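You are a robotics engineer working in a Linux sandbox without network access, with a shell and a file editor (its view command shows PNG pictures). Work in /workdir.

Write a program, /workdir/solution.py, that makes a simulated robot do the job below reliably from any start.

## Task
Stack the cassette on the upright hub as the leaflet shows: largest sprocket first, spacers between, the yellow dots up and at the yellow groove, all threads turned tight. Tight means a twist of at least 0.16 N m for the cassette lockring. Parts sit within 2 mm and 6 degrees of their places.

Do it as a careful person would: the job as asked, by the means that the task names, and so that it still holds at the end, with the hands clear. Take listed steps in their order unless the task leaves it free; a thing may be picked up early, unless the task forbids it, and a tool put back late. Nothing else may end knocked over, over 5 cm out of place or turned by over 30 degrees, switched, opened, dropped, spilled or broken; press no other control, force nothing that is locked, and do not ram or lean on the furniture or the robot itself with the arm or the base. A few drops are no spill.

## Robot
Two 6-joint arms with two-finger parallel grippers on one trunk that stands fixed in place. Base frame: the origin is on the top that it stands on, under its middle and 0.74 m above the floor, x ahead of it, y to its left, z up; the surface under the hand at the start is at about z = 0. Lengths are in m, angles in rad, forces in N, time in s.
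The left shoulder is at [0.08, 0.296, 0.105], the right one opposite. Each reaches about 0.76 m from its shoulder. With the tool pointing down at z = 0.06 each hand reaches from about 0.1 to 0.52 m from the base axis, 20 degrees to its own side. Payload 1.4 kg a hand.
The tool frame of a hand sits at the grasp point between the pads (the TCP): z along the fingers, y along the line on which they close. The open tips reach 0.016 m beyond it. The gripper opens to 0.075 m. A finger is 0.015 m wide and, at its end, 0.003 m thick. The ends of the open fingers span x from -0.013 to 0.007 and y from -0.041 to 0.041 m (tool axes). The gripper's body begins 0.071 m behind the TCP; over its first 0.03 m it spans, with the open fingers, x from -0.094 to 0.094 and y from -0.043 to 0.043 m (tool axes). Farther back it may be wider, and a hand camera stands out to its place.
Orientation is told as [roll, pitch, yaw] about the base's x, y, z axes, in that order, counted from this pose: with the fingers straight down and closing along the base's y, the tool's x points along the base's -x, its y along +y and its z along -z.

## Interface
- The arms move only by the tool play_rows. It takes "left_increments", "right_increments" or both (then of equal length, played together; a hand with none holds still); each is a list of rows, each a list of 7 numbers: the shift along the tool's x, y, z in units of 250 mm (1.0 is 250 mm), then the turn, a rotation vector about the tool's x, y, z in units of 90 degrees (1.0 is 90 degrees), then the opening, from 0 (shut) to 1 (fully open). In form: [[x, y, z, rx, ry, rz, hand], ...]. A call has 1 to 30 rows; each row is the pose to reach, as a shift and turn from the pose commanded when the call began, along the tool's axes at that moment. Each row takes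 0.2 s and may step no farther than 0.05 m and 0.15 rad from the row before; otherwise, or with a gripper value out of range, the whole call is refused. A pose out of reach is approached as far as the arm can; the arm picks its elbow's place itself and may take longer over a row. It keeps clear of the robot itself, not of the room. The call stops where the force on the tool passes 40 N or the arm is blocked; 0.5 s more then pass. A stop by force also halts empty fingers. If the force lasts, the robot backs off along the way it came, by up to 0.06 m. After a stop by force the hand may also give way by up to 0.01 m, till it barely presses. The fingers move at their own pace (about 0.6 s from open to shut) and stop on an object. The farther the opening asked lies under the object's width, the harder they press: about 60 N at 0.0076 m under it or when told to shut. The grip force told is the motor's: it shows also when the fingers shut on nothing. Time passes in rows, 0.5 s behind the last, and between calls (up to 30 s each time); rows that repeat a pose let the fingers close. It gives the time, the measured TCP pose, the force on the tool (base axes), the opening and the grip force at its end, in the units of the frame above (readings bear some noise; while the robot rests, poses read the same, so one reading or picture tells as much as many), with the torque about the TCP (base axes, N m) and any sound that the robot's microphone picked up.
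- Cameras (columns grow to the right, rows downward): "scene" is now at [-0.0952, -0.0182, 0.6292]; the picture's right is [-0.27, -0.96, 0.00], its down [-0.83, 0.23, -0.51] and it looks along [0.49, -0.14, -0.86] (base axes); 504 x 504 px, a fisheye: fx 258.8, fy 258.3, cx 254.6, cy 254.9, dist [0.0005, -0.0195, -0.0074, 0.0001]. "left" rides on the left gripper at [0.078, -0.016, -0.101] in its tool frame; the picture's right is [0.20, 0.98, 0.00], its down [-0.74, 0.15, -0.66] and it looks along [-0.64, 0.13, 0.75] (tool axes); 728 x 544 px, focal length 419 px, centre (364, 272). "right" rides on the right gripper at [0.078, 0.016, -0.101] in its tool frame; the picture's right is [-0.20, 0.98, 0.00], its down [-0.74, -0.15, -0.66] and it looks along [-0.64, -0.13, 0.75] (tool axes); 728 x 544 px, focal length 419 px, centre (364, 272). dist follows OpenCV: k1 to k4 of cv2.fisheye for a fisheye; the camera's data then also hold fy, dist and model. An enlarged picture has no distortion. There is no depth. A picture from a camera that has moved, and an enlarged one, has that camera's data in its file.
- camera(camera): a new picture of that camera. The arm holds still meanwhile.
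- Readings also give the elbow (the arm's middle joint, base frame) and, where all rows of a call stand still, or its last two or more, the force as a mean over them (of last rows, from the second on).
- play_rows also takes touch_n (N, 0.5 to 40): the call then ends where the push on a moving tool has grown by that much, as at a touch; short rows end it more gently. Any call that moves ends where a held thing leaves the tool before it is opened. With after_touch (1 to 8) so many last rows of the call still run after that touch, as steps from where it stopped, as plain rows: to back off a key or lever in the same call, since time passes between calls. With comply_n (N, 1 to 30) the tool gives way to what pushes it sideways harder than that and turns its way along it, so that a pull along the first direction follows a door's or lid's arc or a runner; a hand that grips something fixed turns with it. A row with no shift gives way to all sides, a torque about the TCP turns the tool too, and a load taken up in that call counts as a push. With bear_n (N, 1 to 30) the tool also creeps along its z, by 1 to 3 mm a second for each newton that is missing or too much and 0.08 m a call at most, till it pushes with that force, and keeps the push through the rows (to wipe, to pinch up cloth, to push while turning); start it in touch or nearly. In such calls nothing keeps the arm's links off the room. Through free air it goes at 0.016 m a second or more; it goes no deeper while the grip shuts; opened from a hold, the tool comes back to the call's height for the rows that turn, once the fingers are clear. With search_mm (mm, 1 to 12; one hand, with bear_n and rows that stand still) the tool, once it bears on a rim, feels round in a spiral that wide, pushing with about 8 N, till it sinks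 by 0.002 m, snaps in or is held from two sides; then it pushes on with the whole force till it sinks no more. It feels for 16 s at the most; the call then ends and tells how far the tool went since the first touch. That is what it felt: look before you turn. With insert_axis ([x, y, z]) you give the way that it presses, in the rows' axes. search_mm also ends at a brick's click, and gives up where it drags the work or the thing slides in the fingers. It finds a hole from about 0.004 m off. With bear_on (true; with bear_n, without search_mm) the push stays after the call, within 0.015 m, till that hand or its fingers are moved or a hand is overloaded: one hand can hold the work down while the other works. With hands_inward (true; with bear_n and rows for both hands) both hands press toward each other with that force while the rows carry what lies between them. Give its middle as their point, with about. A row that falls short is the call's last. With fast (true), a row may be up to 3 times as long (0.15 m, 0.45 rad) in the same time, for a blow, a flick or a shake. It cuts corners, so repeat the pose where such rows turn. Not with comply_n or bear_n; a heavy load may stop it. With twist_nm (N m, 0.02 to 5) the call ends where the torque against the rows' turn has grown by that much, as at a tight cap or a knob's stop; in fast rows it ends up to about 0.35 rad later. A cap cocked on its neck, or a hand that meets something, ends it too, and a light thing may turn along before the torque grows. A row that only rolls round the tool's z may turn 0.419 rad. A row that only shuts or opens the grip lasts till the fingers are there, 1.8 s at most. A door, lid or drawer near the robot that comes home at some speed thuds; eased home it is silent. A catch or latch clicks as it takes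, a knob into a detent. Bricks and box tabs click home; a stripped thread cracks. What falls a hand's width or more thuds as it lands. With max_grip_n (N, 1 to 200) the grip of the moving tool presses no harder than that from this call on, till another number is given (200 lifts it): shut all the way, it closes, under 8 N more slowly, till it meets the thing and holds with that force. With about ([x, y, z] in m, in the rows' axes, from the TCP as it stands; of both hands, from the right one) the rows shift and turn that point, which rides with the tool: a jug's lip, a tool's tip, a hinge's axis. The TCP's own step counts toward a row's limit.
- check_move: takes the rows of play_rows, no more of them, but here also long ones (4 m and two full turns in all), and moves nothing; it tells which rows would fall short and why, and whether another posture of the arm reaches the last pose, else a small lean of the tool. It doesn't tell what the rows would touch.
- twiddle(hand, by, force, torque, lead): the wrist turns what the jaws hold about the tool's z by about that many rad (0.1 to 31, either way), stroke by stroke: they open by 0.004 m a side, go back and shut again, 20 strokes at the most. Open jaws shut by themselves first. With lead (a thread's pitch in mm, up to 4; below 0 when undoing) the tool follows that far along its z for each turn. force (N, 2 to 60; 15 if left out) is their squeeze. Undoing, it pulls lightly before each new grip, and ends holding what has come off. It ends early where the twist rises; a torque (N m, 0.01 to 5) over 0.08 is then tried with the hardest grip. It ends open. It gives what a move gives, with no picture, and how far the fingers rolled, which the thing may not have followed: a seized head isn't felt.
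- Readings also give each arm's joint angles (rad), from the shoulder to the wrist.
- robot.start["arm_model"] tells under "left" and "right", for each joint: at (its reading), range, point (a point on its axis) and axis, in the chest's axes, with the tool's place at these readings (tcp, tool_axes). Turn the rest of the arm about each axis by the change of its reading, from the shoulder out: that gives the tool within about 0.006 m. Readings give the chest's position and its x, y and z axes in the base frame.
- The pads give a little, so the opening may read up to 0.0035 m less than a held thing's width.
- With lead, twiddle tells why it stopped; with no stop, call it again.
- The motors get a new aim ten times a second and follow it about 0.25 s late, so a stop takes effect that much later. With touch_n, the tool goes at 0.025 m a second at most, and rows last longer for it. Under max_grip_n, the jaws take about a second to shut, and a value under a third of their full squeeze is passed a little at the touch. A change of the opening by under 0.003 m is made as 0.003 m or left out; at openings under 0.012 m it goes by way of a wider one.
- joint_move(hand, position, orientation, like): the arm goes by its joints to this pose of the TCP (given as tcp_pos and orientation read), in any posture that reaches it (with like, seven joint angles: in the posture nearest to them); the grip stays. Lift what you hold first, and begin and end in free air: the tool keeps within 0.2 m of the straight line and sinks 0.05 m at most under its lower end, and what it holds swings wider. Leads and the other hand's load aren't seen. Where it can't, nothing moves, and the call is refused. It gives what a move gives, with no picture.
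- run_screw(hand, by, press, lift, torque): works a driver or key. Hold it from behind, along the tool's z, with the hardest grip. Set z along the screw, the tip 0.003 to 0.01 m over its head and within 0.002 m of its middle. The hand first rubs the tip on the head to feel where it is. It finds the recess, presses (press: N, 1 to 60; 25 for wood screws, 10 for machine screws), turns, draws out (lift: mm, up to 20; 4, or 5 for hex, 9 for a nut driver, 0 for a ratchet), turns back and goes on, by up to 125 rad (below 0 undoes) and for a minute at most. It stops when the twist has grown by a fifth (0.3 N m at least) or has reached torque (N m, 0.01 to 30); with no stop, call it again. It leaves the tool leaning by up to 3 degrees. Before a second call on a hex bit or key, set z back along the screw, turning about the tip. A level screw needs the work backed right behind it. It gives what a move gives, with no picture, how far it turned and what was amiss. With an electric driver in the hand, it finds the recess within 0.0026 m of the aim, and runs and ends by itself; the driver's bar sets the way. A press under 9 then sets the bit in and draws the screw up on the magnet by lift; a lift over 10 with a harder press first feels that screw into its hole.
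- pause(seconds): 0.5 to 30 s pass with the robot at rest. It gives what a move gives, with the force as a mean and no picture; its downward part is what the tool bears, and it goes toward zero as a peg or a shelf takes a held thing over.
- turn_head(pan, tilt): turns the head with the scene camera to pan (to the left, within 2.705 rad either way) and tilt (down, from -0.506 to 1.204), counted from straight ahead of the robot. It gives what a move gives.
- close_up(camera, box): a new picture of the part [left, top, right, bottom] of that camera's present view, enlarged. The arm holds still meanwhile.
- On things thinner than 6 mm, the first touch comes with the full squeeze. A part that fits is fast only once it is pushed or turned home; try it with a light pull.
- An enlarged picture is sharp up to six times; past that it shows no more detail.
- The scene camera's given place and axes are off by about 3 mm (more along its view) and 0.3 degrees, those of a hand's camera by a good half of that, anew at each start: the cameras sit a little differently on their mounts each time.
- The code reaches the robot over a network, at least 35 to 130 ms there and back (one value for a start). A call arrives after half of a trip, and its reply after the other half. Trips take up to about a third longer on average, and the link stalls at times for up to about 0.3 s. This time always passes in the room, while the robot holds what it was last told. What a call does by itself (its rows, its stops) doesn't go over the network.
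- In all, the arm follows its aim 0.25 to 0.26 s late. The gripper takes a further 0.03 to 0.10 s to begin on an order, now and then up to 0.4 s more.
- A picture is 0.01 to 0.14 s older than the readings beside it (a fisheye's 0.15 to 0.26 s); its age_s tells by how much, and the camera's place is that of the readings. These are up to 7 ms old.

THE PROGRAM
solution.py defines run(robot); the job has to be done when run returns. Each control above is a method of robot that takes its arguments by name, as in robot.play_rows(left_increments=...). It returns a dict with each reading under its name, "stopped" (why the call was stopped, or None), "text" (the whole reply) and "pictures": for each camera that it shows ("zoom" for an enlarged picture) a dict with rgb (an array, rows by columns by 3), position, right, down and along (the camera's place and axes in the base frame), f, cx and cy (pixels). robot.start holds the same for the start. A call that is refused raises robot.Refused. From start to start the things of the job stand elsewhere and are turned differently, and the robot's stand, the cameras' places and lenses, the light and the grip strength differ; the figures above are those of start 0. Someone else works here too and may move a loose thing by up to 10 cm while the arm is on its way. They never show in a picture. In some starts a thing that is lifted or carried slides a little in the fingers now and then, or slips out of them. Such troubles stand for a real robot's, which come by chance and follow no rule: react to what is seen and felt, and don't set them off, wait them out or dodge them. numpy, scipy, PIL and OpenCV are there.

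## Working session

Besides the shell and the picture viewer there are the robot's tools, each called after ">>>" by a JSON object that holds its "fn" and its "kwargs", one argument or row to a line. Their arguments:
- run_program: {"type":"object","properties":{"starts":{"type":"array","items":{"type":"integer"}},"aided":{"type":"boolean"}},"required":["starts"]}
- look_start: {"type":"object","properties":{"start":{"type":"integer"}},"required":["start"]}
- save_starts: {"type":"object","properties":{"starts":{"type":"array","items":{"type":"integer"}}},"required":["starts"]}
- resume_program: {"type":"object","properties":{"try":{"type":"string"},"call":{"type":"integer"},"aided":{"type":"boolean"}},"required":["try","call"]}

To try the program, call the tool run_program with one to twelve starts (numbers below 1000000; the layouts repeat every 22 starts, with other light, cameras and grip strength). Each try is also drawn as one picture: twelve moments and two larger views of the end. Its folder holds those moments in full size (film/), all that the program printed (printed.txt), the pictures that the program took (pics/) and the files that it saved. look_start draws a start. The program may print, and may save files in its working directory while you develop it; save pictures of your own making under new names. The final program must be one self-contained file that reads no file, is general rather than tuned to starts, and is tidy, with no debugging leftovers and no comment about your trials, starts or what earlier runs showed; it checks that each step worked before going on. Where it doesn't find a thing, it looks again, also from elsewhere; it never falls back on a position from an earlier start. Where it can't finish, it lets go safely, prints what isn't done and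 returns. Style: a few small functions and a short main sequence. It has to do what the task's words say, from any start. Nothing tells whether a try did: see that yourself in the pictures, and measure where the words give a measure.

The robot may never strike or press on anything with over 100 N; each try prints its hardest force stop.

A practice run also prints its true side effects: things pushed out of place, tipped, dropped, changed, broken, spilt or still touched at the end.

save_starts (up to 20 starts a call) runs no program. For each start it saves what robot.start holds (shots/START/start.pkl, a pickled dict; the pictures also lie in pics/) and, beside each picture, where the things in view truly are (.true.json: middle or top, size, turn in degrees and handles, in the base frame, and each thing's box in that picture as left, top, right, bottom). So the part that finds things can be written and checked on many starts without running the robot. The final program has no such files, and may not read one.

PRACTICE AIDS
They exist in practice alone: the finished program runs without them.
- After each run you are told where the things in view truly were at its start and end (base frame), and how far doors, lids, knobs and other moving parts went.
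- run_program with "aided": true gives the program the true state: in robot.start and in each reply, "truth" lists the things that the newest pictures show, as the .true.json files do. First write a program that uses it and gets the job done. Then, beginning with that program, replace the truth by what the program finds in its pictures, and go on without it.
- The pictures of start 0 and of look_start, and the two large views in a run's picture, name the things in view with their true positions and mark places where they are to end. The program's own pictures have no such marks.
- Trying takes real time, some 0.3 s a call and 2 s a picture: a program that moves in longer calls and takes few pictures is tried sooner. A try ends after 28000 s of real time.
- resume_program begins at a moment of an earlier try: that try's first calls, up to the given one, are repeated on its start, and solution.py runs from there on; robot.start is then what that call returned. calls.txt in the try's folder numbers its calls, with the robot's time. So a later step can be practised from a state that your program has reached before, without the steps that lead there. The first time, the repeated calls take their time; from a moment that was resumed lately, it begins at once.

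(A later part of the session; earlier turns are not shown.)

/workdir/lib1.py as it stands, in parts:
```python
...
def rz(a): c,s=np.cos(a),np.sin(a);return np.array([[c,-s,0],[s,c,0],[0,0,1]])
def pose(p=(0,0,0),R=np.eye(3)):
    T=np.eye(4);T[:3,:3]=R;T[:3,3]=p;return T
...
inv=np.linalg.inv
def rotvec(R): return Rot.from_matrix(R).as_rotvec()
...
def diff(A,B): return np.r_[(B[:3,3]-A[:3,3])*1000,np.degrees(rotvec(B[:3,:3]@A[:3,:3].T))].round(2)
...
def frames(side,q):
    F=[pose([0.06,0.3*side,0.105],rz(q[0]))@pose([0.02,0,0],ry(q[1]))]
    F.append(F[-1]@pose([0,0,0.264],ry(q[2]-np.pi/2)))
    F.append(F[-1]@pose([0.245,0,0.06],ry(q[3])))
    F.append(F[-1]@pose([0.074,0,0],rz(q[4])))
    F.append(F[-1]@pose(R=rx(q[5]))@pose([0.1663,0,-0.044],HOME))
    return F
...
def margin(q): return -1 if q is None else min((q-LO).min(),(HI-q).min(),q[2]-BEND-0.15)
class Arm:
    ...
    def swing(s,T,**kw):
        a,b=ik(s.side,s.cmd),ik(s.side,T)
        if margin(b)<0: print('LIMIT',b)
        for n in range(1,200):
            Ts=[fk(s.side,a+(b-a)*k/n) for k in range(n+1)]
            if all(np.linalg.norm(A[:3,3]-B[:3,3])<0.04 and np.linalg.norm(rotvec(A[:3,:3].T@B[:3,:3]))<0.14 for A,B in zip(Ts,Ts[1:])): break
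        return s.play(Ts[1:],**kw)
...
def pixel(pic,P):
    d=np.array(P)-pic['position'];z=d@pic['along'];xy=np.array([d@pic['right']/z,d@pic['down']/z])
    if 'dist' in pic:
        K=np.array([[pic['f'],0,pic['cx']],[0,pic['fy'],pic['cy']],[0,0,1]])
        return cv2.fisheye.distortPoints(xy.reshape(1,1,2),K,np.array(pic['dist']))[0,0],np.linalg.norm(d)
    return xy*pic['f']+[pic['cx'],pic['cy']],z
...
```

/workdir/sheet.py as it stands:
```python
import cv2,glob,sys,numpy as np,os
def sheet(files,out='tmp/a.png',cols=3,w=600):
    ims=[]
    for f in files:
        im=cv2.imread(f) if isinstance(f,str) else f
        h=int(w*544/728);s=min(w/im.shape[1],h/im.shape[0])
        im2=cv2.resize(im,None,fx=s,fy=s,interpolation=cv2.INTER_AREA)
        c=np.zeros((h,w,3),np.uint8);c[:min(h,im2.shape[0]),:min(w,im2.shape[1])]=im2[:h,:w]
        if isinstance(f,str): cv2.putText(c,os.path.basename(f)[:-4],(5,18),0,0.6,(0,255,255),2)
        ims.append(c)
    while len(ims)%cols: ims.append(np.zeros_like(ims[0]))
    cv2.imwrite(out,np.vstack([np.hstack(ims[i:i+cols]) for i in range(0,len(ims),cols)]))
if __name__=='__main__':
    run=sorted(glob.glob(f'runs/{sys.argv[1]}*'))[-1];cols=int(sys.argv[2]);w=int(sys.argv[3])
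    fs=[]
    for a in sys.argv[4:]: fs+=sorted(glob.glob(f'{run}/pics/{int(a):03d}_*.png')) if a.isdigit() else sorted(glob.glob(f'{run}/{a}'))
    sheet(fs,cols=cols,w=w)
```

```bash
cd /workdir
python3 - <<'E'
import json,numpy as np,glob
np.set_printoptions(precision=4,suppress=True,linewidth=200)
import collections
acc=collections.defaultdict(list)
for s in range(22):
    th={}
    for f in glob.glob(f'shots/{s}/pics/*.true.json'):
        for t in json.load(open(f))['things']: th[(t['name'],tuple(t['centre']))]=t
    t14=[t for t in th.values() if t['name'].startswith('fourteen')][0]
    a=np.radians(t14['yaw']);R=np.array([[np.cos(a),-np.sin(a)],[np.sin(a),np.cos(a)]])
    for t in th.values():
        if t['tilt']==0 and ('sprocket' in t['name'] or 'lockring' in t['name'] or 'spacer' in t['name']):
            l=R.T@(np.array(t['centre'][:2])-t14['centre'][:2]);acc[(t['name'],tuple(np.round(l/0.018).astype(int).tolist()),tuple(t['size']),tuple(t['foot_top_z']))].append(l)
for k,v in sorted(acc.items()): print(k,np.mean(v,0),len(v))
E
```

```text
('cassette lockring', (14, 0), (0.04, 0.04, 0.01), (0.02, 0.03)) [ 0.2601 -0.0004] 6
('eleven tooth sprocket', (10, 0), (0.049, 0.049, 0.003), (0.024, 0.027)) [ 0.1748 -0.0001] 5
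('fourteen tooth sprocket', (0, 0), (0.061, 0.06, 0.002), (0.024, 0.026)) [0. 0.] 22
('spacer board', (7, 4), (0.35, 0.23, 0.029), (0.0, 0.029)) [0.1328 0.0703] 1
('sprocket board', (-21, -1), (0.13, 0.26, 0.028), (0.0, 0.028)) [-0.3691 -0.0177] 1
('sprocket board', (-21, 10), (0.13, 0.26, 0.028), (0.0, 0.028)) [-0.3742  0.1775] 1
('sprocket spacer', (-1, 8), (0.041, 0.04, 0.002), (0.026, 0.028)) [-0.0121  0.1517] 15
('sprocket spacer', (1, 5), (0.041, 0.04, 0.002), (0.026, 0.028)) [0.0239 0.0818] 13
('sprocket spacer', (3, 8), (0.041, 0.04, 0.002), (0.026, 0.028)) [0.0599 0.1519] 19
('sprocket spacer', (5, 4), (0.041, 0.04, 0.002), (0.026, 0.028)) [0.0967 0.0809] 2
('sprocket spacer', (5, 5), (0.041, 0.04, 0.002), (0.026, 0.028)) [0.0961 0.0821] 12
('sprocket spacer', (7, 8), (0.041, 0.04, 0.002), (0.026, 0.028)) [0.132  0.1518] 20
('sprocket spacer', (7, 9), (0.041, 0.04, 0.002), (0.026, 0.028)) [0.1317 0.1531] 1
('sprocket spacer', (9, 4), (0.041, 0.04, 0.002), (0.026, 0.028)) [0.1686 0.0807] 4
('sprocket spacer', (9, 5), (0.041, 0.04, 0.002), (0.026, 0.028)) [0.1679 0.0823] 12
('sprocket spacer', (11, 8), (0.041, 0.04, 0.002), (0.026, 0.028)) [0.2041 0.1516] 17
('sprocket spacer', (11, 9), (0.041, 0.04, 0.002), (0.026, 0.028)) [0.2028 0.1534] 2
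('sprocket spacer', (13, 4), (0.041, 0.04, 0.002), (0.026, 0.028)) [0.2406 0.0803] 2
('sprocket spacer', (13, 5), (0.041, 0.04, 0.002), (0.026, 0.028)) [0.2398 0.0824] 2
('sprocket spacer', (15, 8), (0.041, 0.04, 0.002), (0.026, 0.028)) [0.2762 0.1517] 15
('sprocket spacer', (15, 9), (0.041, 0.04, 0.002), (0.026, 0.028)) [0.2751 0.1538] 2
('twelve tooth sprocket', (5, 0), (0.053, 0.052, 0.002), (0.024, 0.026)) [ 0.09   -0.0001] 13
```

```bash
cd /workdir
cat > vis1.py <<'E'
from lib1 import *
import glob
def load(run,no):
    f=glob.glob(glob.glob(f'/workdir/runs/{run}*')[0]+f'/pics/{no:03d}_*.png')[0]
    p=json.load(open(f[:-4]+'.json'));p={k:np.array(v) if isinstance(v,list) else v for k,v in p.items()}
    p['rgb']=cv2.imread(f)[...,::-1].copy();return p
def campose(p):
    u,_,v=np.linalg.svd(np.c_[p['right'],p['down'],p['along']]);return pose(p['position'],u@v)
def apply(T,X): return X@T[:3,:3].T+T[:3,3]
def twist(x): return pose(x[:3],Rot.from_rotvec(x[3:]).as_matrix())
def untwist(T): return np.r_[T[:3,3],rotvec(T[:3,:3])]
def project(p,Xc): return Xc[...,:2]/Xc[...,2:]*p['f']+[p['cx']-PC,p['cy']-PC]
PC=0.5
def tint(rgb,name):
    im=cv2.GaussianBlur(rgb.astype(np.float32),(0,0),0.8);r,g,b=im[...,0],im[...,1],im[...,2];s=r+g+b+30
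    if name=='blue': return ((b-r)/s)[...,None]
    if name=='red': return ((r-2*g+0*b)/s)[...,None]
    if name=='yellow': return ((np.minimum(r,g)-b)/s)[...,None]
    if name=='light': return np.sqrt(s/765)[...,None]
    return np.sqrt(im/255)
def circle(r,n=90,inward=False):
    a=np.arange(n)*2*np.pi/n;u=np.c_[np.cos(a),np.sin(a)];return r*u,-u if inward else u
def prism(loops,top,bottom,hide=False):
    P=np.vstack([l[0] for l in loops]);N=np.vstack([l[1] for l in loops])
    def edges(eye):
        facing=((eye[:2]-P)*N).sum(1)>0
        hi,lo=(top,bottom) if eye[2]>top else (bottom,top)
        X=np.c_[P,np.where(facing,lo,hi)];N3=np.c_[N,0*P[:,0]];D=np.cross([0,0,1],N3)
        k=~facing if hide else slice(None)
        return X[k],D[k],N3[k]
    return edges
def probe(p,img,signed,TC,X,D,N,reach):
    Xc=apply(TC,X);uv=project(p,Xc)
    t=project(p,apply(TC,X+1e-4*D))-uv;n=np.c_[-t[:,1],t[:,0]];n/=np.linalg.norm(n,axis=1)[:,None]+1e-12
    n*=np.sign(((project(p,apply(TC,X+1e-4*N))-uv)*n).sum(1))[:,None]
    w=int(max(3,reach*p['f']/np.median(Xc[:,2])));s=np.arange(-w-1,w+2)
    S=(uv[:,None]+n[:,None]*s[None,:,None]).astype(np.float32)
    prof=cv2.remap(img,S[...,0],S[...,1],cv2.INTER_LINEAR,borderMode=cv2.BORDER_REPLICATE).reshape(len(X),len(s),-1)
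    g=(prof[:,:-2]-prof[:,2:])/2;g=g[...,0] if signed else np.linalg.norm(g,axis=2)
    k=np.argmax(g*(1-0.5*(s[1:-1]/w)**2),1);k1=np.clip(k,1,g.shape[1]-2);i=np.arange(len(X))
    a,b,c=g[i,k1-1],g[i,k1],g[i,k1+1]
    off=s[1:-1][k1]+np.clip((a-c)/(2*(a-2*b+c)-1e-9),-1,1)
    H,W=img.shape[:2];inside=(uv>2).all(1)&(uv<[W-3,H-3]).all(1)&(Xc[:,2]>0.02)
    good=inside&(k==k1)&(b>0.008)
    G=np.c_[n,-(n*Xc[:,:2]).sum(1)/Xc[:,2]]*p['f']/Xc[:,2:]@TC[:3,:3]
    return off,np.c_[G,np.cross(X,G)],good,np.minimum(b/0.03,1),w,uv,n
def fit(items,T0,sigma,reaches=(0.003,0.002,0.001,0.0006,0.0004),dbg=None):
    """items: (pic, campose, tintname, edges)"""
    T=T0.copy();sigma=np.array(sigma,float);imgs=[tint(p['rgb'],c) for p,_,c,_ in items]
    for reach in reaches:
      for rep in range(2):
        M=[]
        for (p,C,c,e),img in zip(items,imgs):
            TC=inv(C)@T;M.append(probe(p,img,c!='any',TC,*e(inv(TC)[:3,3]),reach))
        off,J,good,wt=(np.concatenate([m[i] for m in M]) for i in range(4))
        sc=np.concatenate([np.full(len(m[0]),m[4]/4) for m in M])
        x=np.zeros(6);e0=untwist(inv(T0)@T)
        for it in range(5):
            r=off-J@x;w=good*wt/(1+(r/sc)**2)**2/np.maximum(sc,1)**2
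            A=J.T@(J*w[:,None])+np.diag(1/sigma**2)
            x=np.linalg.solve(A,J.T@(w*off)-e0/sigma**2)
        T=T@twist(x)
    r=off-J@x;inl=good&(abs(r)<1.0)
    if dbg is not None:
        i0=0
        for (p,C,c,e),m in zip(items,M):
            im=dbg.setdefault(id(p),p['rgb'][...,::-1].copy())
            for uv,n,o,g in zip(m[5],m[6],m[0],inl[i0:]):
                q=uv+n*o*g
                if np.isfinite(q).all() and abs(q).max()<2000: cv2.circle(im,tuple(int(v) for v in np.round(q*8)),8,(0,255,0) if g else (0,0,255),-1,cv2.LINE_AA,3)
            i0+=len(m[0])
    return T,dict(inl=round(inl.mean(),2),rms=round(float(np.sqrt((r[inl]**2).mean())),2) if inl.any() else 9,sd=np.sqrt(np.diag(inv(A)))*[1e3,1e3,1e3,57,57,57],r=r,good=inl,J=J)
SP=np.array([(0.024+0.072*i,0.082) for i in range(4)]+[(-0.012+0.072*i,0.152) for i in range(5)])
def rectify(p,TC,half,res=0.0001,z=0):
    a=np.arange(-half,half,res);X=np.dstack([*np.meshgrid(a,-a),np.full((len(a),len(a)),z)])
    uv=project(p,apply(TC,X)).astype(np.float32);return cv2.remap(p['rgb'][...,::-1],uv[...,0],uv[...,1],cv2.INTER_CUBIC)
E
cat > tmp/m1.py <<'E'
import sys; sys.path.insert(0,'/workdir')
from vis1 import *
from sheet import sheet
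B0=pose([0.273,-0.086,0],rz(np.radians(-95)))
loops=[]
for c in SP:
    for r,i in ((0.02025,False),(0.0176,True)):
        P,N=circle(r,40,i);loops.append((P+c,N))
e=prism(loops,0.0283,0.026)
d={}
for run,no in (('006',4),('006',8),('006',13),('006',17),('006',40)):
    p=load(run,no);C=campose(p)
    T,info=fit([(p,C,'blue',e)],B0,[.02,.02,.02,.1,.1,.1],(0.02,0.012,0.008,0.005,0.003,0.002,0.001),d)
    Ct=B0@inv(T)@C
    print(no,diff(C,Ct),info['inl'],info['rms'],info['sd']);pickle.dump(Ct,open(f'tmp/C{no}.pkl','wb'))
    d[no]=d.pop(id(p))
sheet(list(d.values())[:4],cols=2,w=728)
E
python3 tmp/m1.py
```

```text
4 [ 1.57 13.29 -3.04 -1.26 -1.14 -7.57] 0.56 0.41 [0.1014 0.1706 0.2896 0.0936 0.045  0.0418]
8 [ 0.82 12.67 -2.54 -1.53 -1.32 -7.26] 0.41 0.39 [0.1445 0.1987 0.3053 0.1042 0.0863 0.0716]
13 [ -3.32 -36.14  -3.76   5.41  -2.08   3.75] 0.08 0.49 [0.3067 0.6843 1.1234 0.3178 0.1394 0.1649]
17 [-12.48 -26.59 -12.83   0.4   -5.1    5.  ] 0.11 0.61 [0.348  0.898  0.6923 0.2057 0.1631 0.2609]
40 [18.71  0.77  8.21 -2.06  1.96  1.45] 0.02 0.38 [ 4.0977 10.1067 13.7442  2.5778  3.7763  1.6624]
```

View /workdir/tmp/a.png

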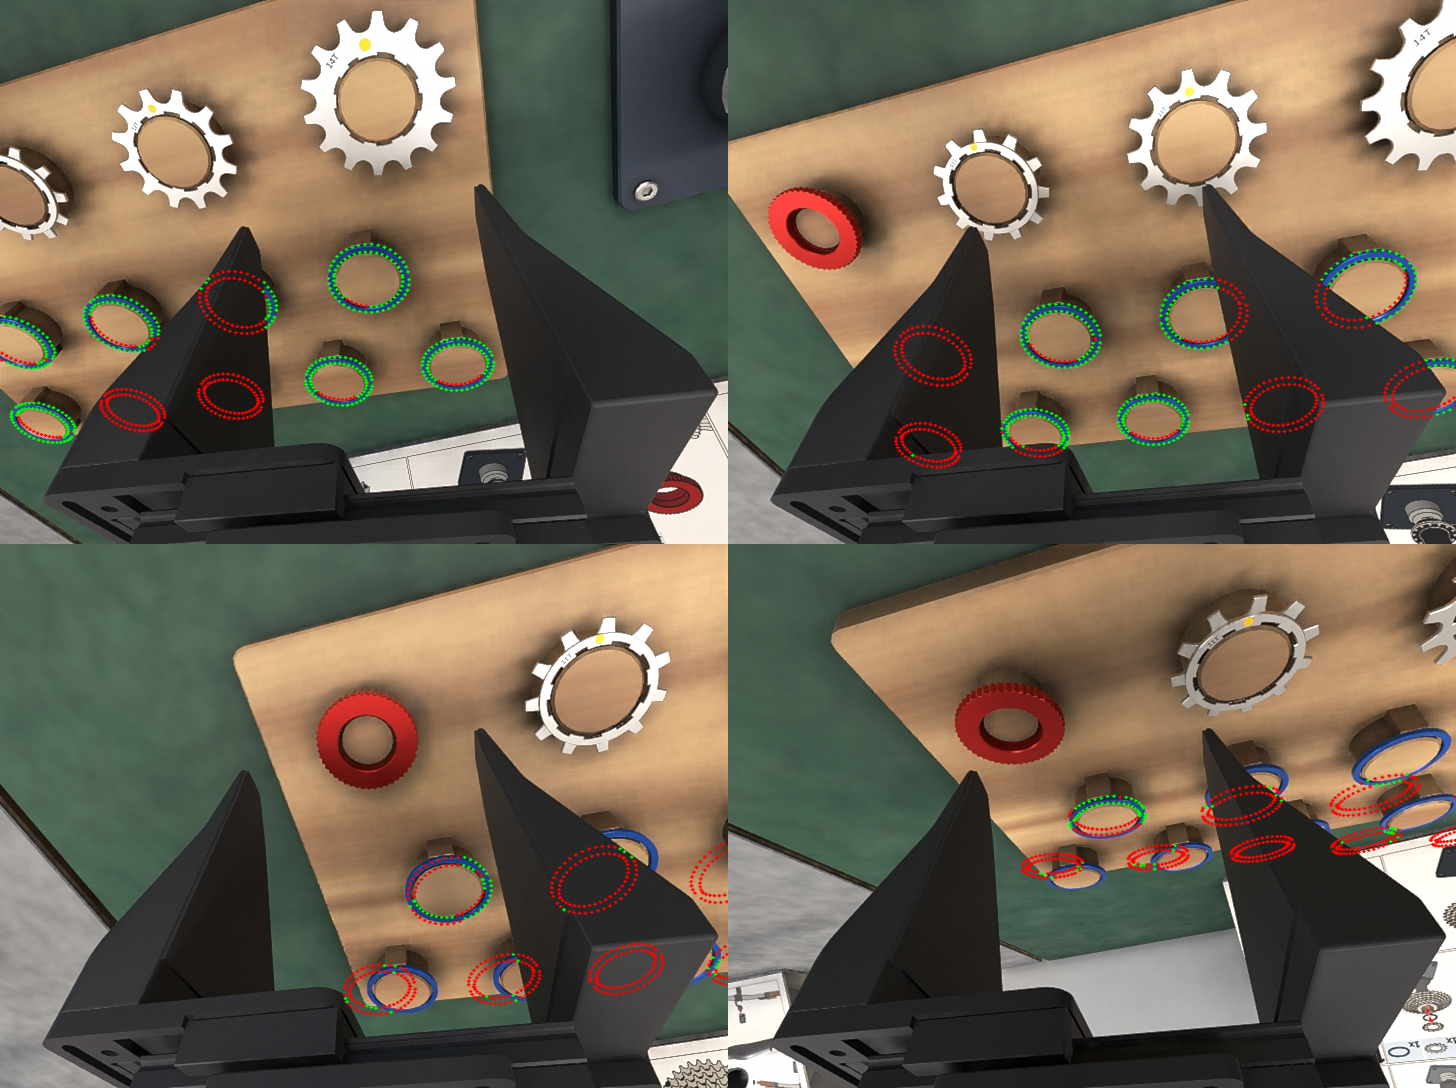

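```bash
cd /workdir; cat > tmp/m2.py <<'E'
import sys; sys.path.insert(0,'/workdir')
from vis1 import *
from sheet import sheet
B0=pose([0.273,-0.086,0],rz(np.radians(-95)))
ims=[]
for c,no,xy,z in ((4,5,(0,0),0.0256),(8,9,(0.09,0),0.0256),(8,10,(0.175,0),0.0256)):
    Ct=pickle.load(open(f'tmp/C{c}.pkl','rb'));p=load('006',no)
    im=rectify(p,inv(Ct)@B0@pose([*xy,0]),0.033,z=z)
    for r in (16,17,18,20,25,30): cv2.circle(im,(330,330),r*10,(255,0,0),1,cv2.LINE_AA)
    cv2.line(im,(0,330),(660,330),(255,0,0));cv2.line(im,(330,0),(330,660),(255,0,0))
    ims.append(im)
cv2.imwrite('tmp/a.png',np.hstack(ims))
E
python3 tmp/m2.py
```

```text
(no output)
```

View /workdir/tmp/a.png

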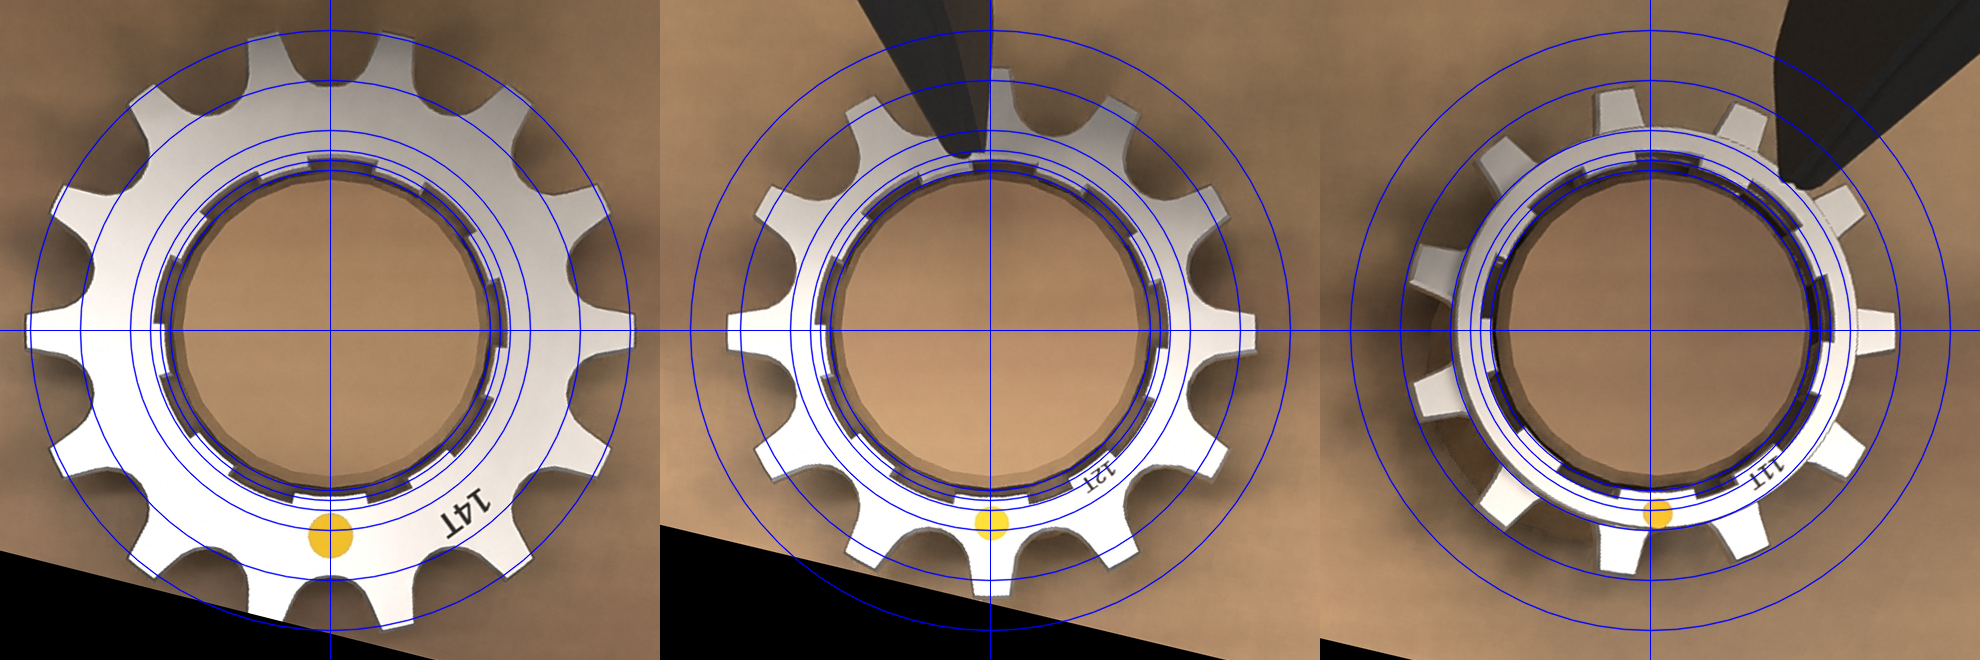

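```bash
cd /workdir
cat > solution.py <<'E'
import sys; sys.path.insert(0,'/workdir')
from vis1 import *
def run(robot):
    rng=np.random.default_rng(1)
    A=Arm(robot,'right');B=Arm(robot,'left')
    th={t['name']:t for t in robot.start['truth']};t=th['fourteen tooth sprocket']
    B0=pose([*t['centre'][:2],0],rz(np.radians(t['yaw'])))
    log=[]
    B.swing(pose([0.25,0.35,0.25],ry(-0.6)@R0))
    for arm in (A,B):
        tg=apply(B0,np.array([0.1 if arm is A else 0.04,0.11,0.027]))
        n=0
        for it in range(20000):
            az=np.arctan2(tg[1]-0.3*arm.side,tg[0]-0.06)
            R=rz(az+rng.uniform(-1,1))@ry(-rng.uniform(0,1.5))@R0@rz(rng.uniform(-1.8,1.8))
            d=R@np.array([-0.3,0,0.95]);
            if d[2]>-0.45: continue
            cam=tg-d*rng.uniform(0.2,0.35);T=pose(cam-R@[0.078,-0.016*arm.side,-0.101],R)
            q=ik(arm.side,T)
            if margin(q)<0.1 or T[2,3]<(0.12 if arm is A else 0.22): continue
            q0=ik(arm.side,arm.cmd)
            Fs=[frames(arm.side,q0+(q-q0)*k) for k in np.linspace(0.1,1,10)]
            if any(F[-1][0,3]>0.45 or F[-1][2,3]<(0.11 if arm is A else 0.21) or F[-2][0,3]<0.13 or (arm is A and F[-1][1,3]>-0.03) for F in Fs): continue
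            arm.swing(T);arm.go(T)
            r=robot.camera(camera=arm.h);p=r['pictures'][arm.h]
            log.append((arm.h,p,arm.T,arm.r[arm.h+'_joint angles'],arm.F,ik(arm.side,T)-q0));n+=1
            if n==(22 if arm is A else 14): break
        if arm is A: A.swing(pose([0.25,-0.5,0.2],rz(-0.6)@ry(-0.6)@R0))
    pickle.dump((B0,log),open('cal.pkl','wb'))
E
```

```text
(no output)
```

>>> {"fn": "run_program", "kwargs": {
  "starts": [0,9,17],
  "aided": true
}}

```text
start 0: the program ran to its end; ended at 121 s after 110 calls; force stops 0; side effects: none; picture: runs/009_start0/film.png
truly, at the start (base frame, m): thirty six tooth sprocket middle [0.486, 0.287, 0.086], turned 95.0 degrees; thirty two tooth sprocket middle [0.448, 0.283, 0.078], turned 95.0 degrees; sprocket spacer middle [0.42, -0.158, 0.027], turned -95.0 degrees; twenty eight tooth sprocket middle [0.41, 0.28, 0.07], turned 95.0 degrees; sprocket spacer middle [0.414, -0.229, 0.027], turned -95.0 degrees; twenty four tooth sprocket middle [0.372, 0.277, 0.062], turned 95.0 degrees; sprocket spacer middle [0.408, -0.301, 0.027], turned -95.0 degrees; twenty one tooth sprocket middle [0.333, 0.274, 0.056], turned 95.0 degrees; sprocket spacer middle [0.402, -0.373, 0.027], turned -95.0 degrees; eighteen tooth sprocket middle [0.295, 0.27, 0.05], turned 95.0 degrees; sixteen tooth sprocket middle [0.257, 0.267, 0.046], turned 95.0 degrees; fourteen tooth sprocket middle [0.273, -0.086, 0.025], turned -95.0 degrees; sprocket spacer middle [0.341, -0.26, 0.027], turned -95.0 degrees; twelve tooth sprocket middle [0.266, -0.175, 0.025], turned -95.0 degrees; sprocket spacer middle [0.335, -0.331, 0.027], turned -95.0 degrees; eleven tooth sprocket middle [0.259, -0.26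, 0.026], turned -95.0 degrees
truly, at the end (base frame, m): sprocket spacer middle [0.425, -0.086, 0.027], turned -95.0 degrees; sprocket spacer middle [0.42, -0.158, 0.027], turned -95.0 degrees; twenty eight tooth sprocket middle [0.41, 0.28, 0.07], turned 95.0 degrees; sprocket spacer middle [0.414, -0.229, 0.027], turned -95.0 degrees; twenty four tooth sprocket middle [0.372, 0.277, 0.062], turned 95.0 degrees; sprocket spacer middle [0.408, -0.301, 0.027], turned -95.0 degrees; twenty one tooth sprocket middle [0.333, 0.274, 0.056], turned 95.0 degrees; sprocket spacer middle [0.402, -0.373, 0.027], turned -95.0 degrees; eighteen tooth sprocket middle [0.295, 0.27, 0.05], turned 95.0 degrees; sprocket spacer middle [0.353, -0.116, 0.027], turned -95.0 degrees; sprocket spacer middle [0.347, -0.188, 0.027], turned -95.0 degrees; fourteen tooth sprocket middle [0.273, -0.086, 0.025], turned -95.0 degrees; sprocket spacer middle [0.341, -0.26, 0.027], turned -95.0 degrees; twelve tooth sprocket middle [0.266, -0.175, 0.025], turned -95.0 degrees; sprocket spacer middle [0.335, -0.331, 0.027], turned -95.0 degrees; eleven tooth sprocket middle [0.259, -0.26, 0.026], turned -95.0 degrees

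start 9: the program ran to its end; ended at 124 s after 110 calls; force stops 0; side effects: none; picture: runs/009_start9/film.png
truly, at the start (base frame, m): thirty six tooth sprocket middle [0.506, 0.307, 0.086], turned 90.0 degrees; thirty two tooth sprocket middle [0.467, 0.307, 0.078], turned 90.0 degrees; twenty eight tooth sprocket middle [0.429, 0.307, 0.07], turned 90.0 degrees; sprocket spacer middle [0.354, -0.199, 0.027], turned -91.0 degrees; twenty four tooth sprocket middle [0.391, 0.307, 0.062], turned 90.0 degrees; sprocket spacer middle [0.352, -0.271, 0.027], turned -91.0 degrees; twenty one tooth sprocket middle [0.352, 0.308, 0.056], turned 90.0 degrees; sprocket spacer middle [0.351, -0.343, 0.027], turned -91.0 degrees; eighteen tooth sprocket middle [0.314, 0.308, 0.05], turned 90.0 degrees; sixteen tooth sprocket middle [0.276, 0.308, 0.046], turned 90.0 degrees; fourteen tooth sprocket middle [0.206, -0.063, 0.025], turned -91.0 degrees; twelve tooth sprocket middle [0.203, -0.153, 0.025], turned -91.0 degrees; eleven tooth sprocket middle [0.201, -0.238, 0.026], turned -91.0 degrees; cassette lockring middle [0.199, -0.323, 0.025], turned -91.0 degrees; sprocket board middle [0.39, 0.308, 0.014], turned -90.0 degrees; spacer board middle [0.274, -0.197, 0.015], turned -91.0 degrees
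truly, at the end (base frame, m): thirty six tooth sprocket middle [0.506, 0.307, 0.086], turned 90.0 degrees; sprocket spacer middle [0.358, -0.055, 0.027], turned -91.0 degrees; thirty two tooth sprocket middle [0.467, 0.307, 0.078], turned 90.0 degrees; sprocket spacer middle [0.356, -0.127, 0.027], turned -91.0 degrees; twenty eight tooth sprocket middle [0.429, 0.307, 0.07], turned 90.0 degrees; sprocket spacer middle [0.354, -0.199, 0.027], turned -91.0 degrees; twenty four tooth sprocket middle [0.391, 0.307, 0.062], turned 90.0 degrees; sprocket spacer middle [0.352, -0.271, 0.027], turned -91.0 degrees; twenty one tooth sprocket middle [0.352, 0.308, 0.056], turned 90.0 degrees; sprocket spacer middle [0.351, -0.343, 0.027], turned -91.0 degrees; eighteen tooth sprocket middle [0.314, 0.308, 0.05], turned 90.0 degrees; sprocket spacer middle [0.287, -0.089, 0.027], turned -91.0 degrees; sixteen tooth sprocket middle [0.276, 0.308, 0.046], turned 90.0 degrees; sprocket spacer middle [0.285, -0.161, 0.027], turned -91.0 degrees; fourteen tooth sprocket middle [0.206, -0.063, 0.025], turned -91.0 degrees; sprocket spacer middle [0.283, -0.233, 0.027], turned -91.0 degrees

start 17: the program ran to its end; ended at 119 s after 110 calls; force stops 0; side effects: none; picture: runs/009_start17/film.png
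truly, at the start (base frame, m): thirty six tooth sprocket middle [0.452, 0.294, 0.086], turned 121.0 degrees; thirty two tooth sprocket middle [0.418, 0.274, 0.078], turned 121.0 degrees; sprocket spacer middle [0.438, -0.156, 0.027], turned -88.0 degrees; twenty eight tooth sprocket middle [0.386, 0.254, 0.07], turned 121.0 degrees; sprocket spacer middle [0.441, -0.228, 0.027], turned -88.0 degrees; twenty four tooth sprocket middle [0.353, 0.234, 0.062], turned 121.0 degrees; sprocket spacer middle [0.443, -0.3, 0.027], turned -88.0 degrees; twenty one tooth sprocket middle [0.32, 0.213, 0.057], turned 121.0 degrees; sprocket spacer middle [0.446, -0.372, 0.027], turned -88.0 degrees; eighteen tooth sprocket middle [0.288, 0.194, 0.051], turned 121.0 degrees; sixteen tooth sprocket middle [0.255, 0.174, 0.047], turned 121.0 degrees; sprocket spacer middle [0.37, -0.195, 0.027], turned -88.0 degrees; fourteen tooth sprocket middle [0.284, -0.101, 0.025], turned -88.0 degrees; sprocket spacer middle [0.372, -0.267, 0.027], turned -88.0 degrees; twelve tooth sprocket middle [0.287, -0.191, 0.025], turned -88.0 degrees; sprocket spacer middle [0.374, -0.339, 0.027], turned -88.0 degrees
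truly, at the end (base frame, m): thirty six tooth sprocket middle [0.452, 0.294, 0.086], turned 121.0 degrees; sprocket spacer middle [0.436, -0.084, 0.027], turned -88.0 degrees; thirty two tooth sprocket middle [0.418, 0.274, 0.078], turned 121.0 degrees; sprocket spacer middle [0.438, -0.156, 0.027], turned -88.0 degrees; twenty eight tooth sprocket middle [0.386, 0.254, 0.07], turned 121.0 degrees; sprocket spacer middle [0.441, -0.228, 0.027], turned -88.0 degrees; twenty four tooth sprocket middle [0.353, 0.234, 0.062], turned 121.0 degrees; sprocket spacer middle [0.443, -0.3, 0.027], turned -88.0 degrees; twenty one tooth sprocket middle [0.32, 0.213, 0.057], turned 121.0 degrees; sprocket spacer middle [0.446, -0.372, 0.027], turned -88.0 degrees; eighteen tooth sprocket middle [0.288, 0.194, 0.051], turned 121.0 degrees; sprocket spacer middle [0.367, -0.123, 0.027], turned -88.0 degrees; sixteen tooth sprocket middle [0.255, 0.174, 0.047], turned 121.0 degrees; sprocket spacer middle [0.37, -0.195, 0.027], turned -88.0 degrees; fourteen tooth sprocket middle [0.284, -0.101, 0.025], turned -88.0 degrees; sprocket spacer middle [0.372, -0.267, 0.027], turned -88.0 degrees
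```

```bash
cd /workdir; ls runs/009_start0; cat > tmp/c1.py <<'E'
import sys; sys.path.insert(0,'/workdir')
from vis1 import *
from scipy.optimize import minimize
loops=[]
for c in SP:
    for r,i in ((0.02025,False),(0.0176,True)):
        P,N=circle(r,40,i);loops.append((P+c,N))
def e(eye):
    X,D,N=prism(loops,0.0283,0.026)(eye)
    inner=(np.arange(len(X))//40)%2==1
    k=~(inner&(X[:,2]<0.027));return X[k],D[k],N[k]
RING=np.vstack([np.c_[circle(0.019,16)[0]+c,np.full(16,0.028)] for c in SP])
out={}
for s in (0,9,17):
    B0,log=pickle.load(open(f'runs/009_start{s}/cal.pkl','rb'));res=[]
    for h,p,Tr,q,F,dq in log:
        C=campose(p);m=(tint(p['rgb'],'blue')[...,0]>0.17).astype(np.uint8)
        dt=cv2.distanceTransform(1-m,cv2.DIST_L2,3);best=[]
        rng=np.random.default_rng(0)
        xs=rng.normal(size=(4000,6))*[.004,.004,.004,.035,.035,.08]
        for x in xs:
            Cc=Tr@twist(x)@inv(Tr)@C;uv=project(p,apply(inv(Cc)@B0,RING)).round().astype(int)
            ok=(uv>=0).all(1)&(uv<[728,544]).all(1);best.append(np.exp(-dt[uv[ok,1],uv[ok,0]]/5).sum())
        cands=[]
        for i in np.argsort(best)[-3:]:
            Cc=Tr@twist(xs[i])@inv(Tr)@C
            T,info=fit([(p,Cc,'blue',e)],B0,[.02,.02,.02,.1,.1,.1],(0.008,0.005,0.003,0.002,0.001))
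            cands.append((info['inl'],B0@inv(T)@Cc,info))
        inl,Ct,info=max(cands,key=lambda c:c[0])
        Tt=Ct@inv(C)@Tr
        x=untwist(inv(Tr)@Tt)*[1e3,1e3,1e3,57.3,57.3,57.3]
        if s==0: print(s,h,inl,x.round(1),np.round(q,1),info['sd'][[2,3]].round(2))
        if inl>0.25: res.append((h,Tr,Tt,dq,C,Ct,info['J'][info['good']]))
    out[s]=(B0,res)
pickle.dump(out,open('tmp/cal.pkl','wb'))
E
python3 tmp/c1.py
```

```text
cal.pkl
calls.txt
film
film.png
pics
printed.txt
solution.py
0 right 0.67 [-3.5  1.6 -4.9 -0.1 -0.8  7.5] [ 0.  -0.4  0.   2.1  0.9  1.4  0.7] [0.45 0.13]
0 right 0.69 [ 3.9  3.9 -1.7  0.7 -0.8  7.6] [ 0.3  0.2  0.   1.6  1.2  1.6 -0.2] [0.45 0.16]
0 right 0.53 [ 1.2  8.8 -6.1  0.7  0.2  7.3] [ 0.5 -0.8  0.   2.3  0.9  1.6 -1.5] [0.55 0.15]
0 right 0.84 [ 3.5  4.9 -6.7  0.7 -0.2  7. ] [-0.5 -0.2  0.   1.9  1.3  0.8 -1.4] [0.22 0.09]
0 right 0.78 [ 0.2  0.3 -2.8  0.2 -1.2  7.4] [0.  0.1 0.  1.7 1.2 1.4 0.3] [0.41 0.15]
0 right 0.79 [-1.   1.6 -3.  -0.4 -0.7  7.6] [ 0.4 -0.2  0.   1.6  1.4  1.7  1. ] [0.63 0.16]
0 right 0.7 [-0.9  1.  -3.8  0.2 -1.   7.4] [ 0.  -0.1  0.   1.9  1.   1.4  0.4] [0.43 0.14]
0 right 0.79 [ 0.5  0.9 -1.   0.1 -1.3  7.5] [0.2 0.3 0.  1.4 1.3 1.5 0.4] [0.43 0.16]
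0 right 0.66 [-3.2  1.7 -4.  -0.1 -0.7  7.6] [ 0.2 -0.3  0.   2.1  0.9  1.6  0.8] [0.41 0.11]
0 right 0.55 [ 2.7  8.4 -2.4  0.8 -0.1  7.6] [ 0.6 -0.   0.   1.8  1.1  1.8 -0.7] [0.57 0.18]
0 right 0.71 [-1.9  3.1 -5.4 -0.  -0.6  7.4] [ 0.4 -0.6  0.   2.3  0.9  1.7  0.8] [0.41 0.1 ]
0 right 0.76 [ 1.9  3.2 -4.3  0.4 -0.4  7.5] [ 0.5 -0.4  0.   2.2  0.7  1.9 -0.1] [0.23 0.08]
0 right 0.84 [ 2.2  3.8 -2.1  0.3 -0.5  7.6] [ 0.5 -0.1  0.   1.8  1.1  1.9  0.1] [0.33 0.11]
0 right 0.72 [ 2.7  5.  -1.9  0.3 -0.3  7.6] [0.8 0.  0.  1.9 1.  2.3 0.2] [0.27 0.08]
0 right 0.57 [ 3.7  7.  -3.1  1.1 -0.1  7.4] [ 0.3  0.1  0.   1.7  1.2  1.4 -0.9] [0.44 0.16]
0 right 0.73 [-2.2  0.9 -5.2 -0.2 -1.   6.9] [-0.4 -0.1  0.   1.9  1.2  1.   0.4] [0.61 0.18]
0 right 0.56 [ 2.7  5.9 -7.2  0.8  0.1  7.3] [-0.  -0.6  0.   2.3  0.8  1.1 -1.3] [0.31 0.1 ]
0 right 0.5 [ 1.9  8.3 -5.3  0.6  0.1  7.5] [ 0.9 -0.6  0.   2.4  0.8  2.1 -1.1] [0.51 0.15]
0 right 0.84 [ 3.1  2.6 -3.5  0.7 -0.8  7.1] [-0.1  0.2  0.   1.5  1.3  1.2 -0.4] [0.31 0.12]
0 right 0.71 [-0.6  1.2 -7.4  0.4 -0.8  6.8] [-0.6 -0.   0.   2.1  1.2  0.7 -0.6] [0.31 0.1 ]
0 right 0.76 [-2.5  1.5 -7.2  0.2 -0.7  6.7] [-0.7 -0.2  0.   2.2  1.2  0.7 -0.4] [0.33 0.1 ]
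0 right 0.66 [-2.1  1.2 -4.2  0.  -0.9  7.4] [ 0.  -0.2  0.   2.   1.   1.4  0.6] [0.49 0.14]
0 left 0.95 [ 1.3 -5.   1.  -1.1  0.8 -4.7] [ 0.9  0.4  0.   1.   1.3  1.5 -0.7] [0.55 0.13]
0 left 0.37 [ 0.3  1.5  3.5  0.2 -1.6 -4.5] [0.8 0.5 0.  0.9 1.4 1.4 1.4] [1.56 0.46]
0 left 0.87 [ 1.4 -4.5  1.1 -1.2  0.6 -4.8] [ 1.   0.5  0.   0.9  1.4  1.6 -0.5] [0.57 0.14]
0 left 0.92 [ 0.9 -5.2  1.2 -1.   0.9 -4.7] [ 1.   0.3  0.   1.2  1.2  1.6 -0.9] [0.61 0.14]
0 left 0.85 [ 1.  -4.8  0.8 -1.1  0.2 -4.7] [ 1.2  0.5  0.   0.9  1.4  2.  -0.4] [0.54 0.14]
0 left 0.84 [-2.8 -6.9  1.3 -0.6  1.2 -4.4] [ 1.   0.3  0.   1.3  1.1  1.7 -1.4] [0.71 0.15]
0 left 0.91 [ 0.1 -5.3  1.  -1.1  0.9 -4.8] [ 1.2  0.5  0.   0.8  1.4  1.9 -0.8] [0.65 0.14]
0 left 0.89 [-2.  -6.1  0.7 -0.8  1.  -4.5] [ 1.2  0.3  0.   1.2  1.2  1.9 -1.1] [0.68 0.15]
0 left 0.82 [-3.6 -7.1  1.4 -0.5  1.3 -4.4] [ 1.   0.3  0.   1.2  1.2  1.6 -1.5] [0.76 0.17]
0 left 0.8 [-2.6 -7.   2.3 -0.8  1.2 -4.4] [ 1.   0.5  0.   0.8  1.4  1.6 -1.3] [0.74 0.16]
0 left 0.8 [-2.7 -7.   2.3 -0.6  1.3 -4.5] [ 1.   0.5  0.   0.9  1.4  1.6 -1.4] [0.75 0.16]
0 left 0.85 [-0.9 -6.2  1.6 -0.6  1.3 -4.5] [ 0.8  0.4  0.   1.1  1.2  1.4 -1.3] [0.7  0.14]
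0 left 0.41 [-1.5  0.2  2.2 -0.1 -1.2 -4.8] [1.  0.3 0.  1.2 1.3 1.7 1.4] [1.16 0.3 ]
0 left 0.91 [ 0.1 -5.2  1.3 -1.1  0.8 -4.8] [ 1.1  0.5  0.   0.8  1.4  1.8 -0.8] [0.67 0.14]
```

```bash
cd /workdir; cat > tmp/c2.py <<'E'
import sys; sys.path.insert(0,'/workdir')
from vis1 import *
from scipy.optimize import least_squares
out=pickle.load(open('tmp/cal.pkl','rb'))
def grav(side,q):
    F=frames(side,q);M=[(1,F[1]@[.13,0,.05,1],1.0),(0,F[0]@[0,0,.13,1],1.2),(2,F[2]@[.05,0,.03,1],.45),(3,F[3]@[.02,0,0,1],.4),(4,F[4]@[-.044,0,-.09,1],.7)]
    tau=np.zeros(6)
    for j,(f,ax) in enumerate(((0,1),(1,1),(2,1),(3,2),(3,0))):
        for l,p,m in M:
            if l>=j: tau[j+1]+=np.cross(p[:3]-F[f][:3,3],[0,0,-9.8*m])@F[f][:3,ax]
    return tau
for s,(B0,res) in out.items():
  for h,side in (('right',-1),('left',1)):
    R=[r for r in res if r[0]==h]
    if len(R)<8: continue
    for mode in ('off','off+g','off+g+b','off+sign'):
        def f(x,full=False):
            o=[];E=[]
            for _,Tr,Tt,dq,C,Ct,J in R:
                q=ik(side,Tr);g=grav(side,q)
                d=x[:6]+('g' in mode.split('+'))*x[18:24]*g+('b' in mode.split('+'))*x[24:30]*np.sign(dq)+('sign' in mode)*x[18:24]*np.tanh(g/0.05)
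                Cp=twist(x[6:12])@fk(side,q+d)@inv(Tr)@C@twist(x[12:18])
                E.append(diff(Ct@inv(C)@Tr,Cp@inv(C)@Tr));o.append(E[-1]/[.5,.5,.5,.15,.15,.15])
            if full: return np.array(E)
            return np.r_[np.concatenate(o),x[:6]/0.1,x[6:9]/0.001,x[9:12]/[0.001,.001,.008],x[12:15]/0.002,x[15:18]/0.003,x[18:]/0.02]
        x=least_squares(f,np.zeros(30),loss='soft_l1').x
        print(s,h,mode,'rms',f(x,True).std(0).round(2),'off',np.degrees(x[:6]).round(1),'cam',(x[12:15]*1000).round(1),'g',np.degrees(x[18:24]).round(2),'b',np.degrees(x[24:]).round(2))
E
python3 tmp/c2.py
```

```text
0 right off rms [3.83 2.37 2.59 1.34 1.78 0.86] off [0. 0. 0. 0. 0. 0.] cam [0. 0. 0.] g [0. 0. 0. 0. 0. 0.] b [0. 0. 0. 0. 0. 0.]
0 right off+g rms [3.83 2.37 2.59 1.34 1.78 0.86] off [0. 0. 0. 0. 0. 0.] cam [0. 0. 0.] g [0. 0. 0. 0. 0. 0.] b [0. 0. 0. 0. 0. 0.]
0 right off+g+b rms [3.83 2.37 2.59 1.34 1.78 0.86] off [0. 0. 0. 0. 0. 0.] cam [0. 0. 0.] g [0. 0. 0. 0. 0. 0.] b [0. 0. 0. 0. 0. 0.]
0 right off+sign rms [3.83 2.37 2.59 1.34 1.78 0.86] off [0. 0. 0. 0. 0. 0.] cam [0. 0. 0.] g [0. 0. 0. 0. 0. 0.] b [0. 0. 0. 0. 0. 0.]
0 left off rms [2.16 0.69 0.86 0.66 0.36 0.17] off [0. 0. 0. 0. 0. 0.] cam [0. 0. 0.] g [0. 0. 0. 0. 0. 0.] b [0. 0. 0. 0. 0. 0.]
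0 left off+g rms [2.16 0.69 0.86 0.66 0.36 0.17] off [0. 0. 0. 0. 0. 0.] cam [0. 0. 0.] g [0. 0. 0. 0. 0. 0.] b [0. 0. 0. 0. 0. 0.]
0 left off+g+b rms [2.16 0.69 0.86 0.66 0.36 0.17] off [0. 0. 0. 0. 0. 0.] cam [0. 0. 0.] g [0. 0. 0. 0. 0. 0.] b [0. 0. 0. 0. 0. 0.]
0 left off+sign rms [2.16 0.69 0.86 0.66 0.36 0.17] off [0. 0. 0. 0. 0. 0.] cam [0. 0. 0.] g [0. 0. 0. 0. 0. 0.] b [0. 0. 0. 0. 0. 0.]
9 right off rms [1.52 2.04 1.31 0.6  0.92 0.5 ] off [0. 0. 0. 0. 0. 0.] cam [0. 0. 0.] g [0. 0. 0. 0. 0. 0.] b [0. 0. 0. 0. 0. 0.]
9 right off+g rms [1.52 2.04 1.31 0.6  0.92 0.5 ] off [0. 0. 0. 0. 0. 0.] cam [0. 0. 0.] g [0. 0. 0. 0. 0. 0.] b [0. 0. 0. 0. 0. 0.]
9 right off+g+b rms [1.52 2.04 1.31 0.6  0.92 0.5 ] off [0. 0. 0. 0. 0. 0.] cam [0. 0. 0.] g [0. 0. 0. 0. 0. 0.] b [0. 0. 0. 0. 0. 0.]
9 right off+sign rms [1.52 2.04 1.31 0.6  0.92 0.5 ] off [0. 0. 0. 0. 0. 0.] cam [0. 0. 0.] g [0. 0. 0. 0. 0. 0.] b [0. 0. 0. 0. 0. 0.]
9 left off rms [0.82 1.02 0.53 0.28 0.25 0.1 ] off [0. 0. 0. 0. 0. 0.] cam [0. 0. 0.] g [0. 0. 0. 0. 0. 0.] b [0. 0. 0. 0. 0. 0.]
9 left off+g rms [0.82 1.01 0.53 0.29 0.26 0.1 ] off [0. 0. 0. 0. 0. 0.] cam [0. 0. 0.] g [0.   0.01 0.   0.   0.   0.  ] b [0. 0. 0. 0. 0. 0.]
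9 left off+g+b rms [0.82 1.01 0.53 0.29 0.26 0.1 ] off [0. 0. 0. 0. 0. 0.] cam [0. 0. 0.] g [0.   0.01 0.   0.   0.   0.  ] b [0. 0. 0. 0. 0. 0.]
9 left off+sign rms [0.82 1.02 0.53 0.28 0.25 0.1 ] off [0. 0. 0. 0. 0. 0.] cam [0. 0. 0.] g [0. 0. 0. 0. 0. 0.] b [0. 0. 0. 0. 0. 0.]
17 right off rms [0.68 1.51 1.84 0.29 0.24 0.26] off [0. 0. 0. 0. 0. 0.] cam [0.  0.1 0. ] g [0. 0. 0. 0. 0. 0.] b [0. 0. 0. 0. 0. 0.]
17 right off+g rms [0.68 1.51 1.84 0.29 0.24 0.26] off [0. 0. 0. 0. 0. 0.] cam [0.  0.1 0. ] g [ 0. -0. -0.  0.  0.  0.] b [0. 0. 0. 0. 0. 0.]
17 right off+g+b rms [0.68 1.51 1.84 0.29 0.24 0.26] off [0. 0. 0. 0. 0. 0.] cam [0.  0.1 0. ] g [ 0. -0. -0.  0.  0.  0.] b [0. 0. 0. 0. 0. 0.]
17 right off+sign rms [0.68 1.51 1.84 0.29 0.24 0.26] off [0. 0. 0. 0. 0. 0.] cam [0.  0.1 0. ] g [0. 0. 0. 0. 0. 0.] b [0. 0. 0. 0. 0. 0.]
17 left off rms [1.98 1.55 0.73 0.33 0.62 0.12] off [0. 0. 0. 0. 0. 0.] cam [0. 0. 0.] g [0. 0. 0. 0. 0. 0.] b [0. 0. 0. 0. 0. 0.]
17 left off+g rms [1.98 1.55 0.73 0.33 0.62 0.12] off [0. 0. 0. 0. 0. 0.] cam [0. 0. 0.] g [0. 0. 0. 0. 0. 0.] b [0. 0. 0. 0. 0. 0.]
17 left off+g+b rms [1.98 1.55 0.73 0.33 0.62 0.12] off [0. 0. 0. 0. 0. 0.] cam [0. 0. 0.] g [0. 0. 0. 0. 0. 0.] b [0. 0. 0. 0. 0. 0.]
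17 left off+sign rms [1.98 1.55 0.73 0.33 0.62 0.12] off [0. 0. 0. 0. 0. 0.] cam [0. 0. 0.] g [0. 0. 0. 0. 0. 0.] b [0. 0. 0. 0. 0. 0.]
```

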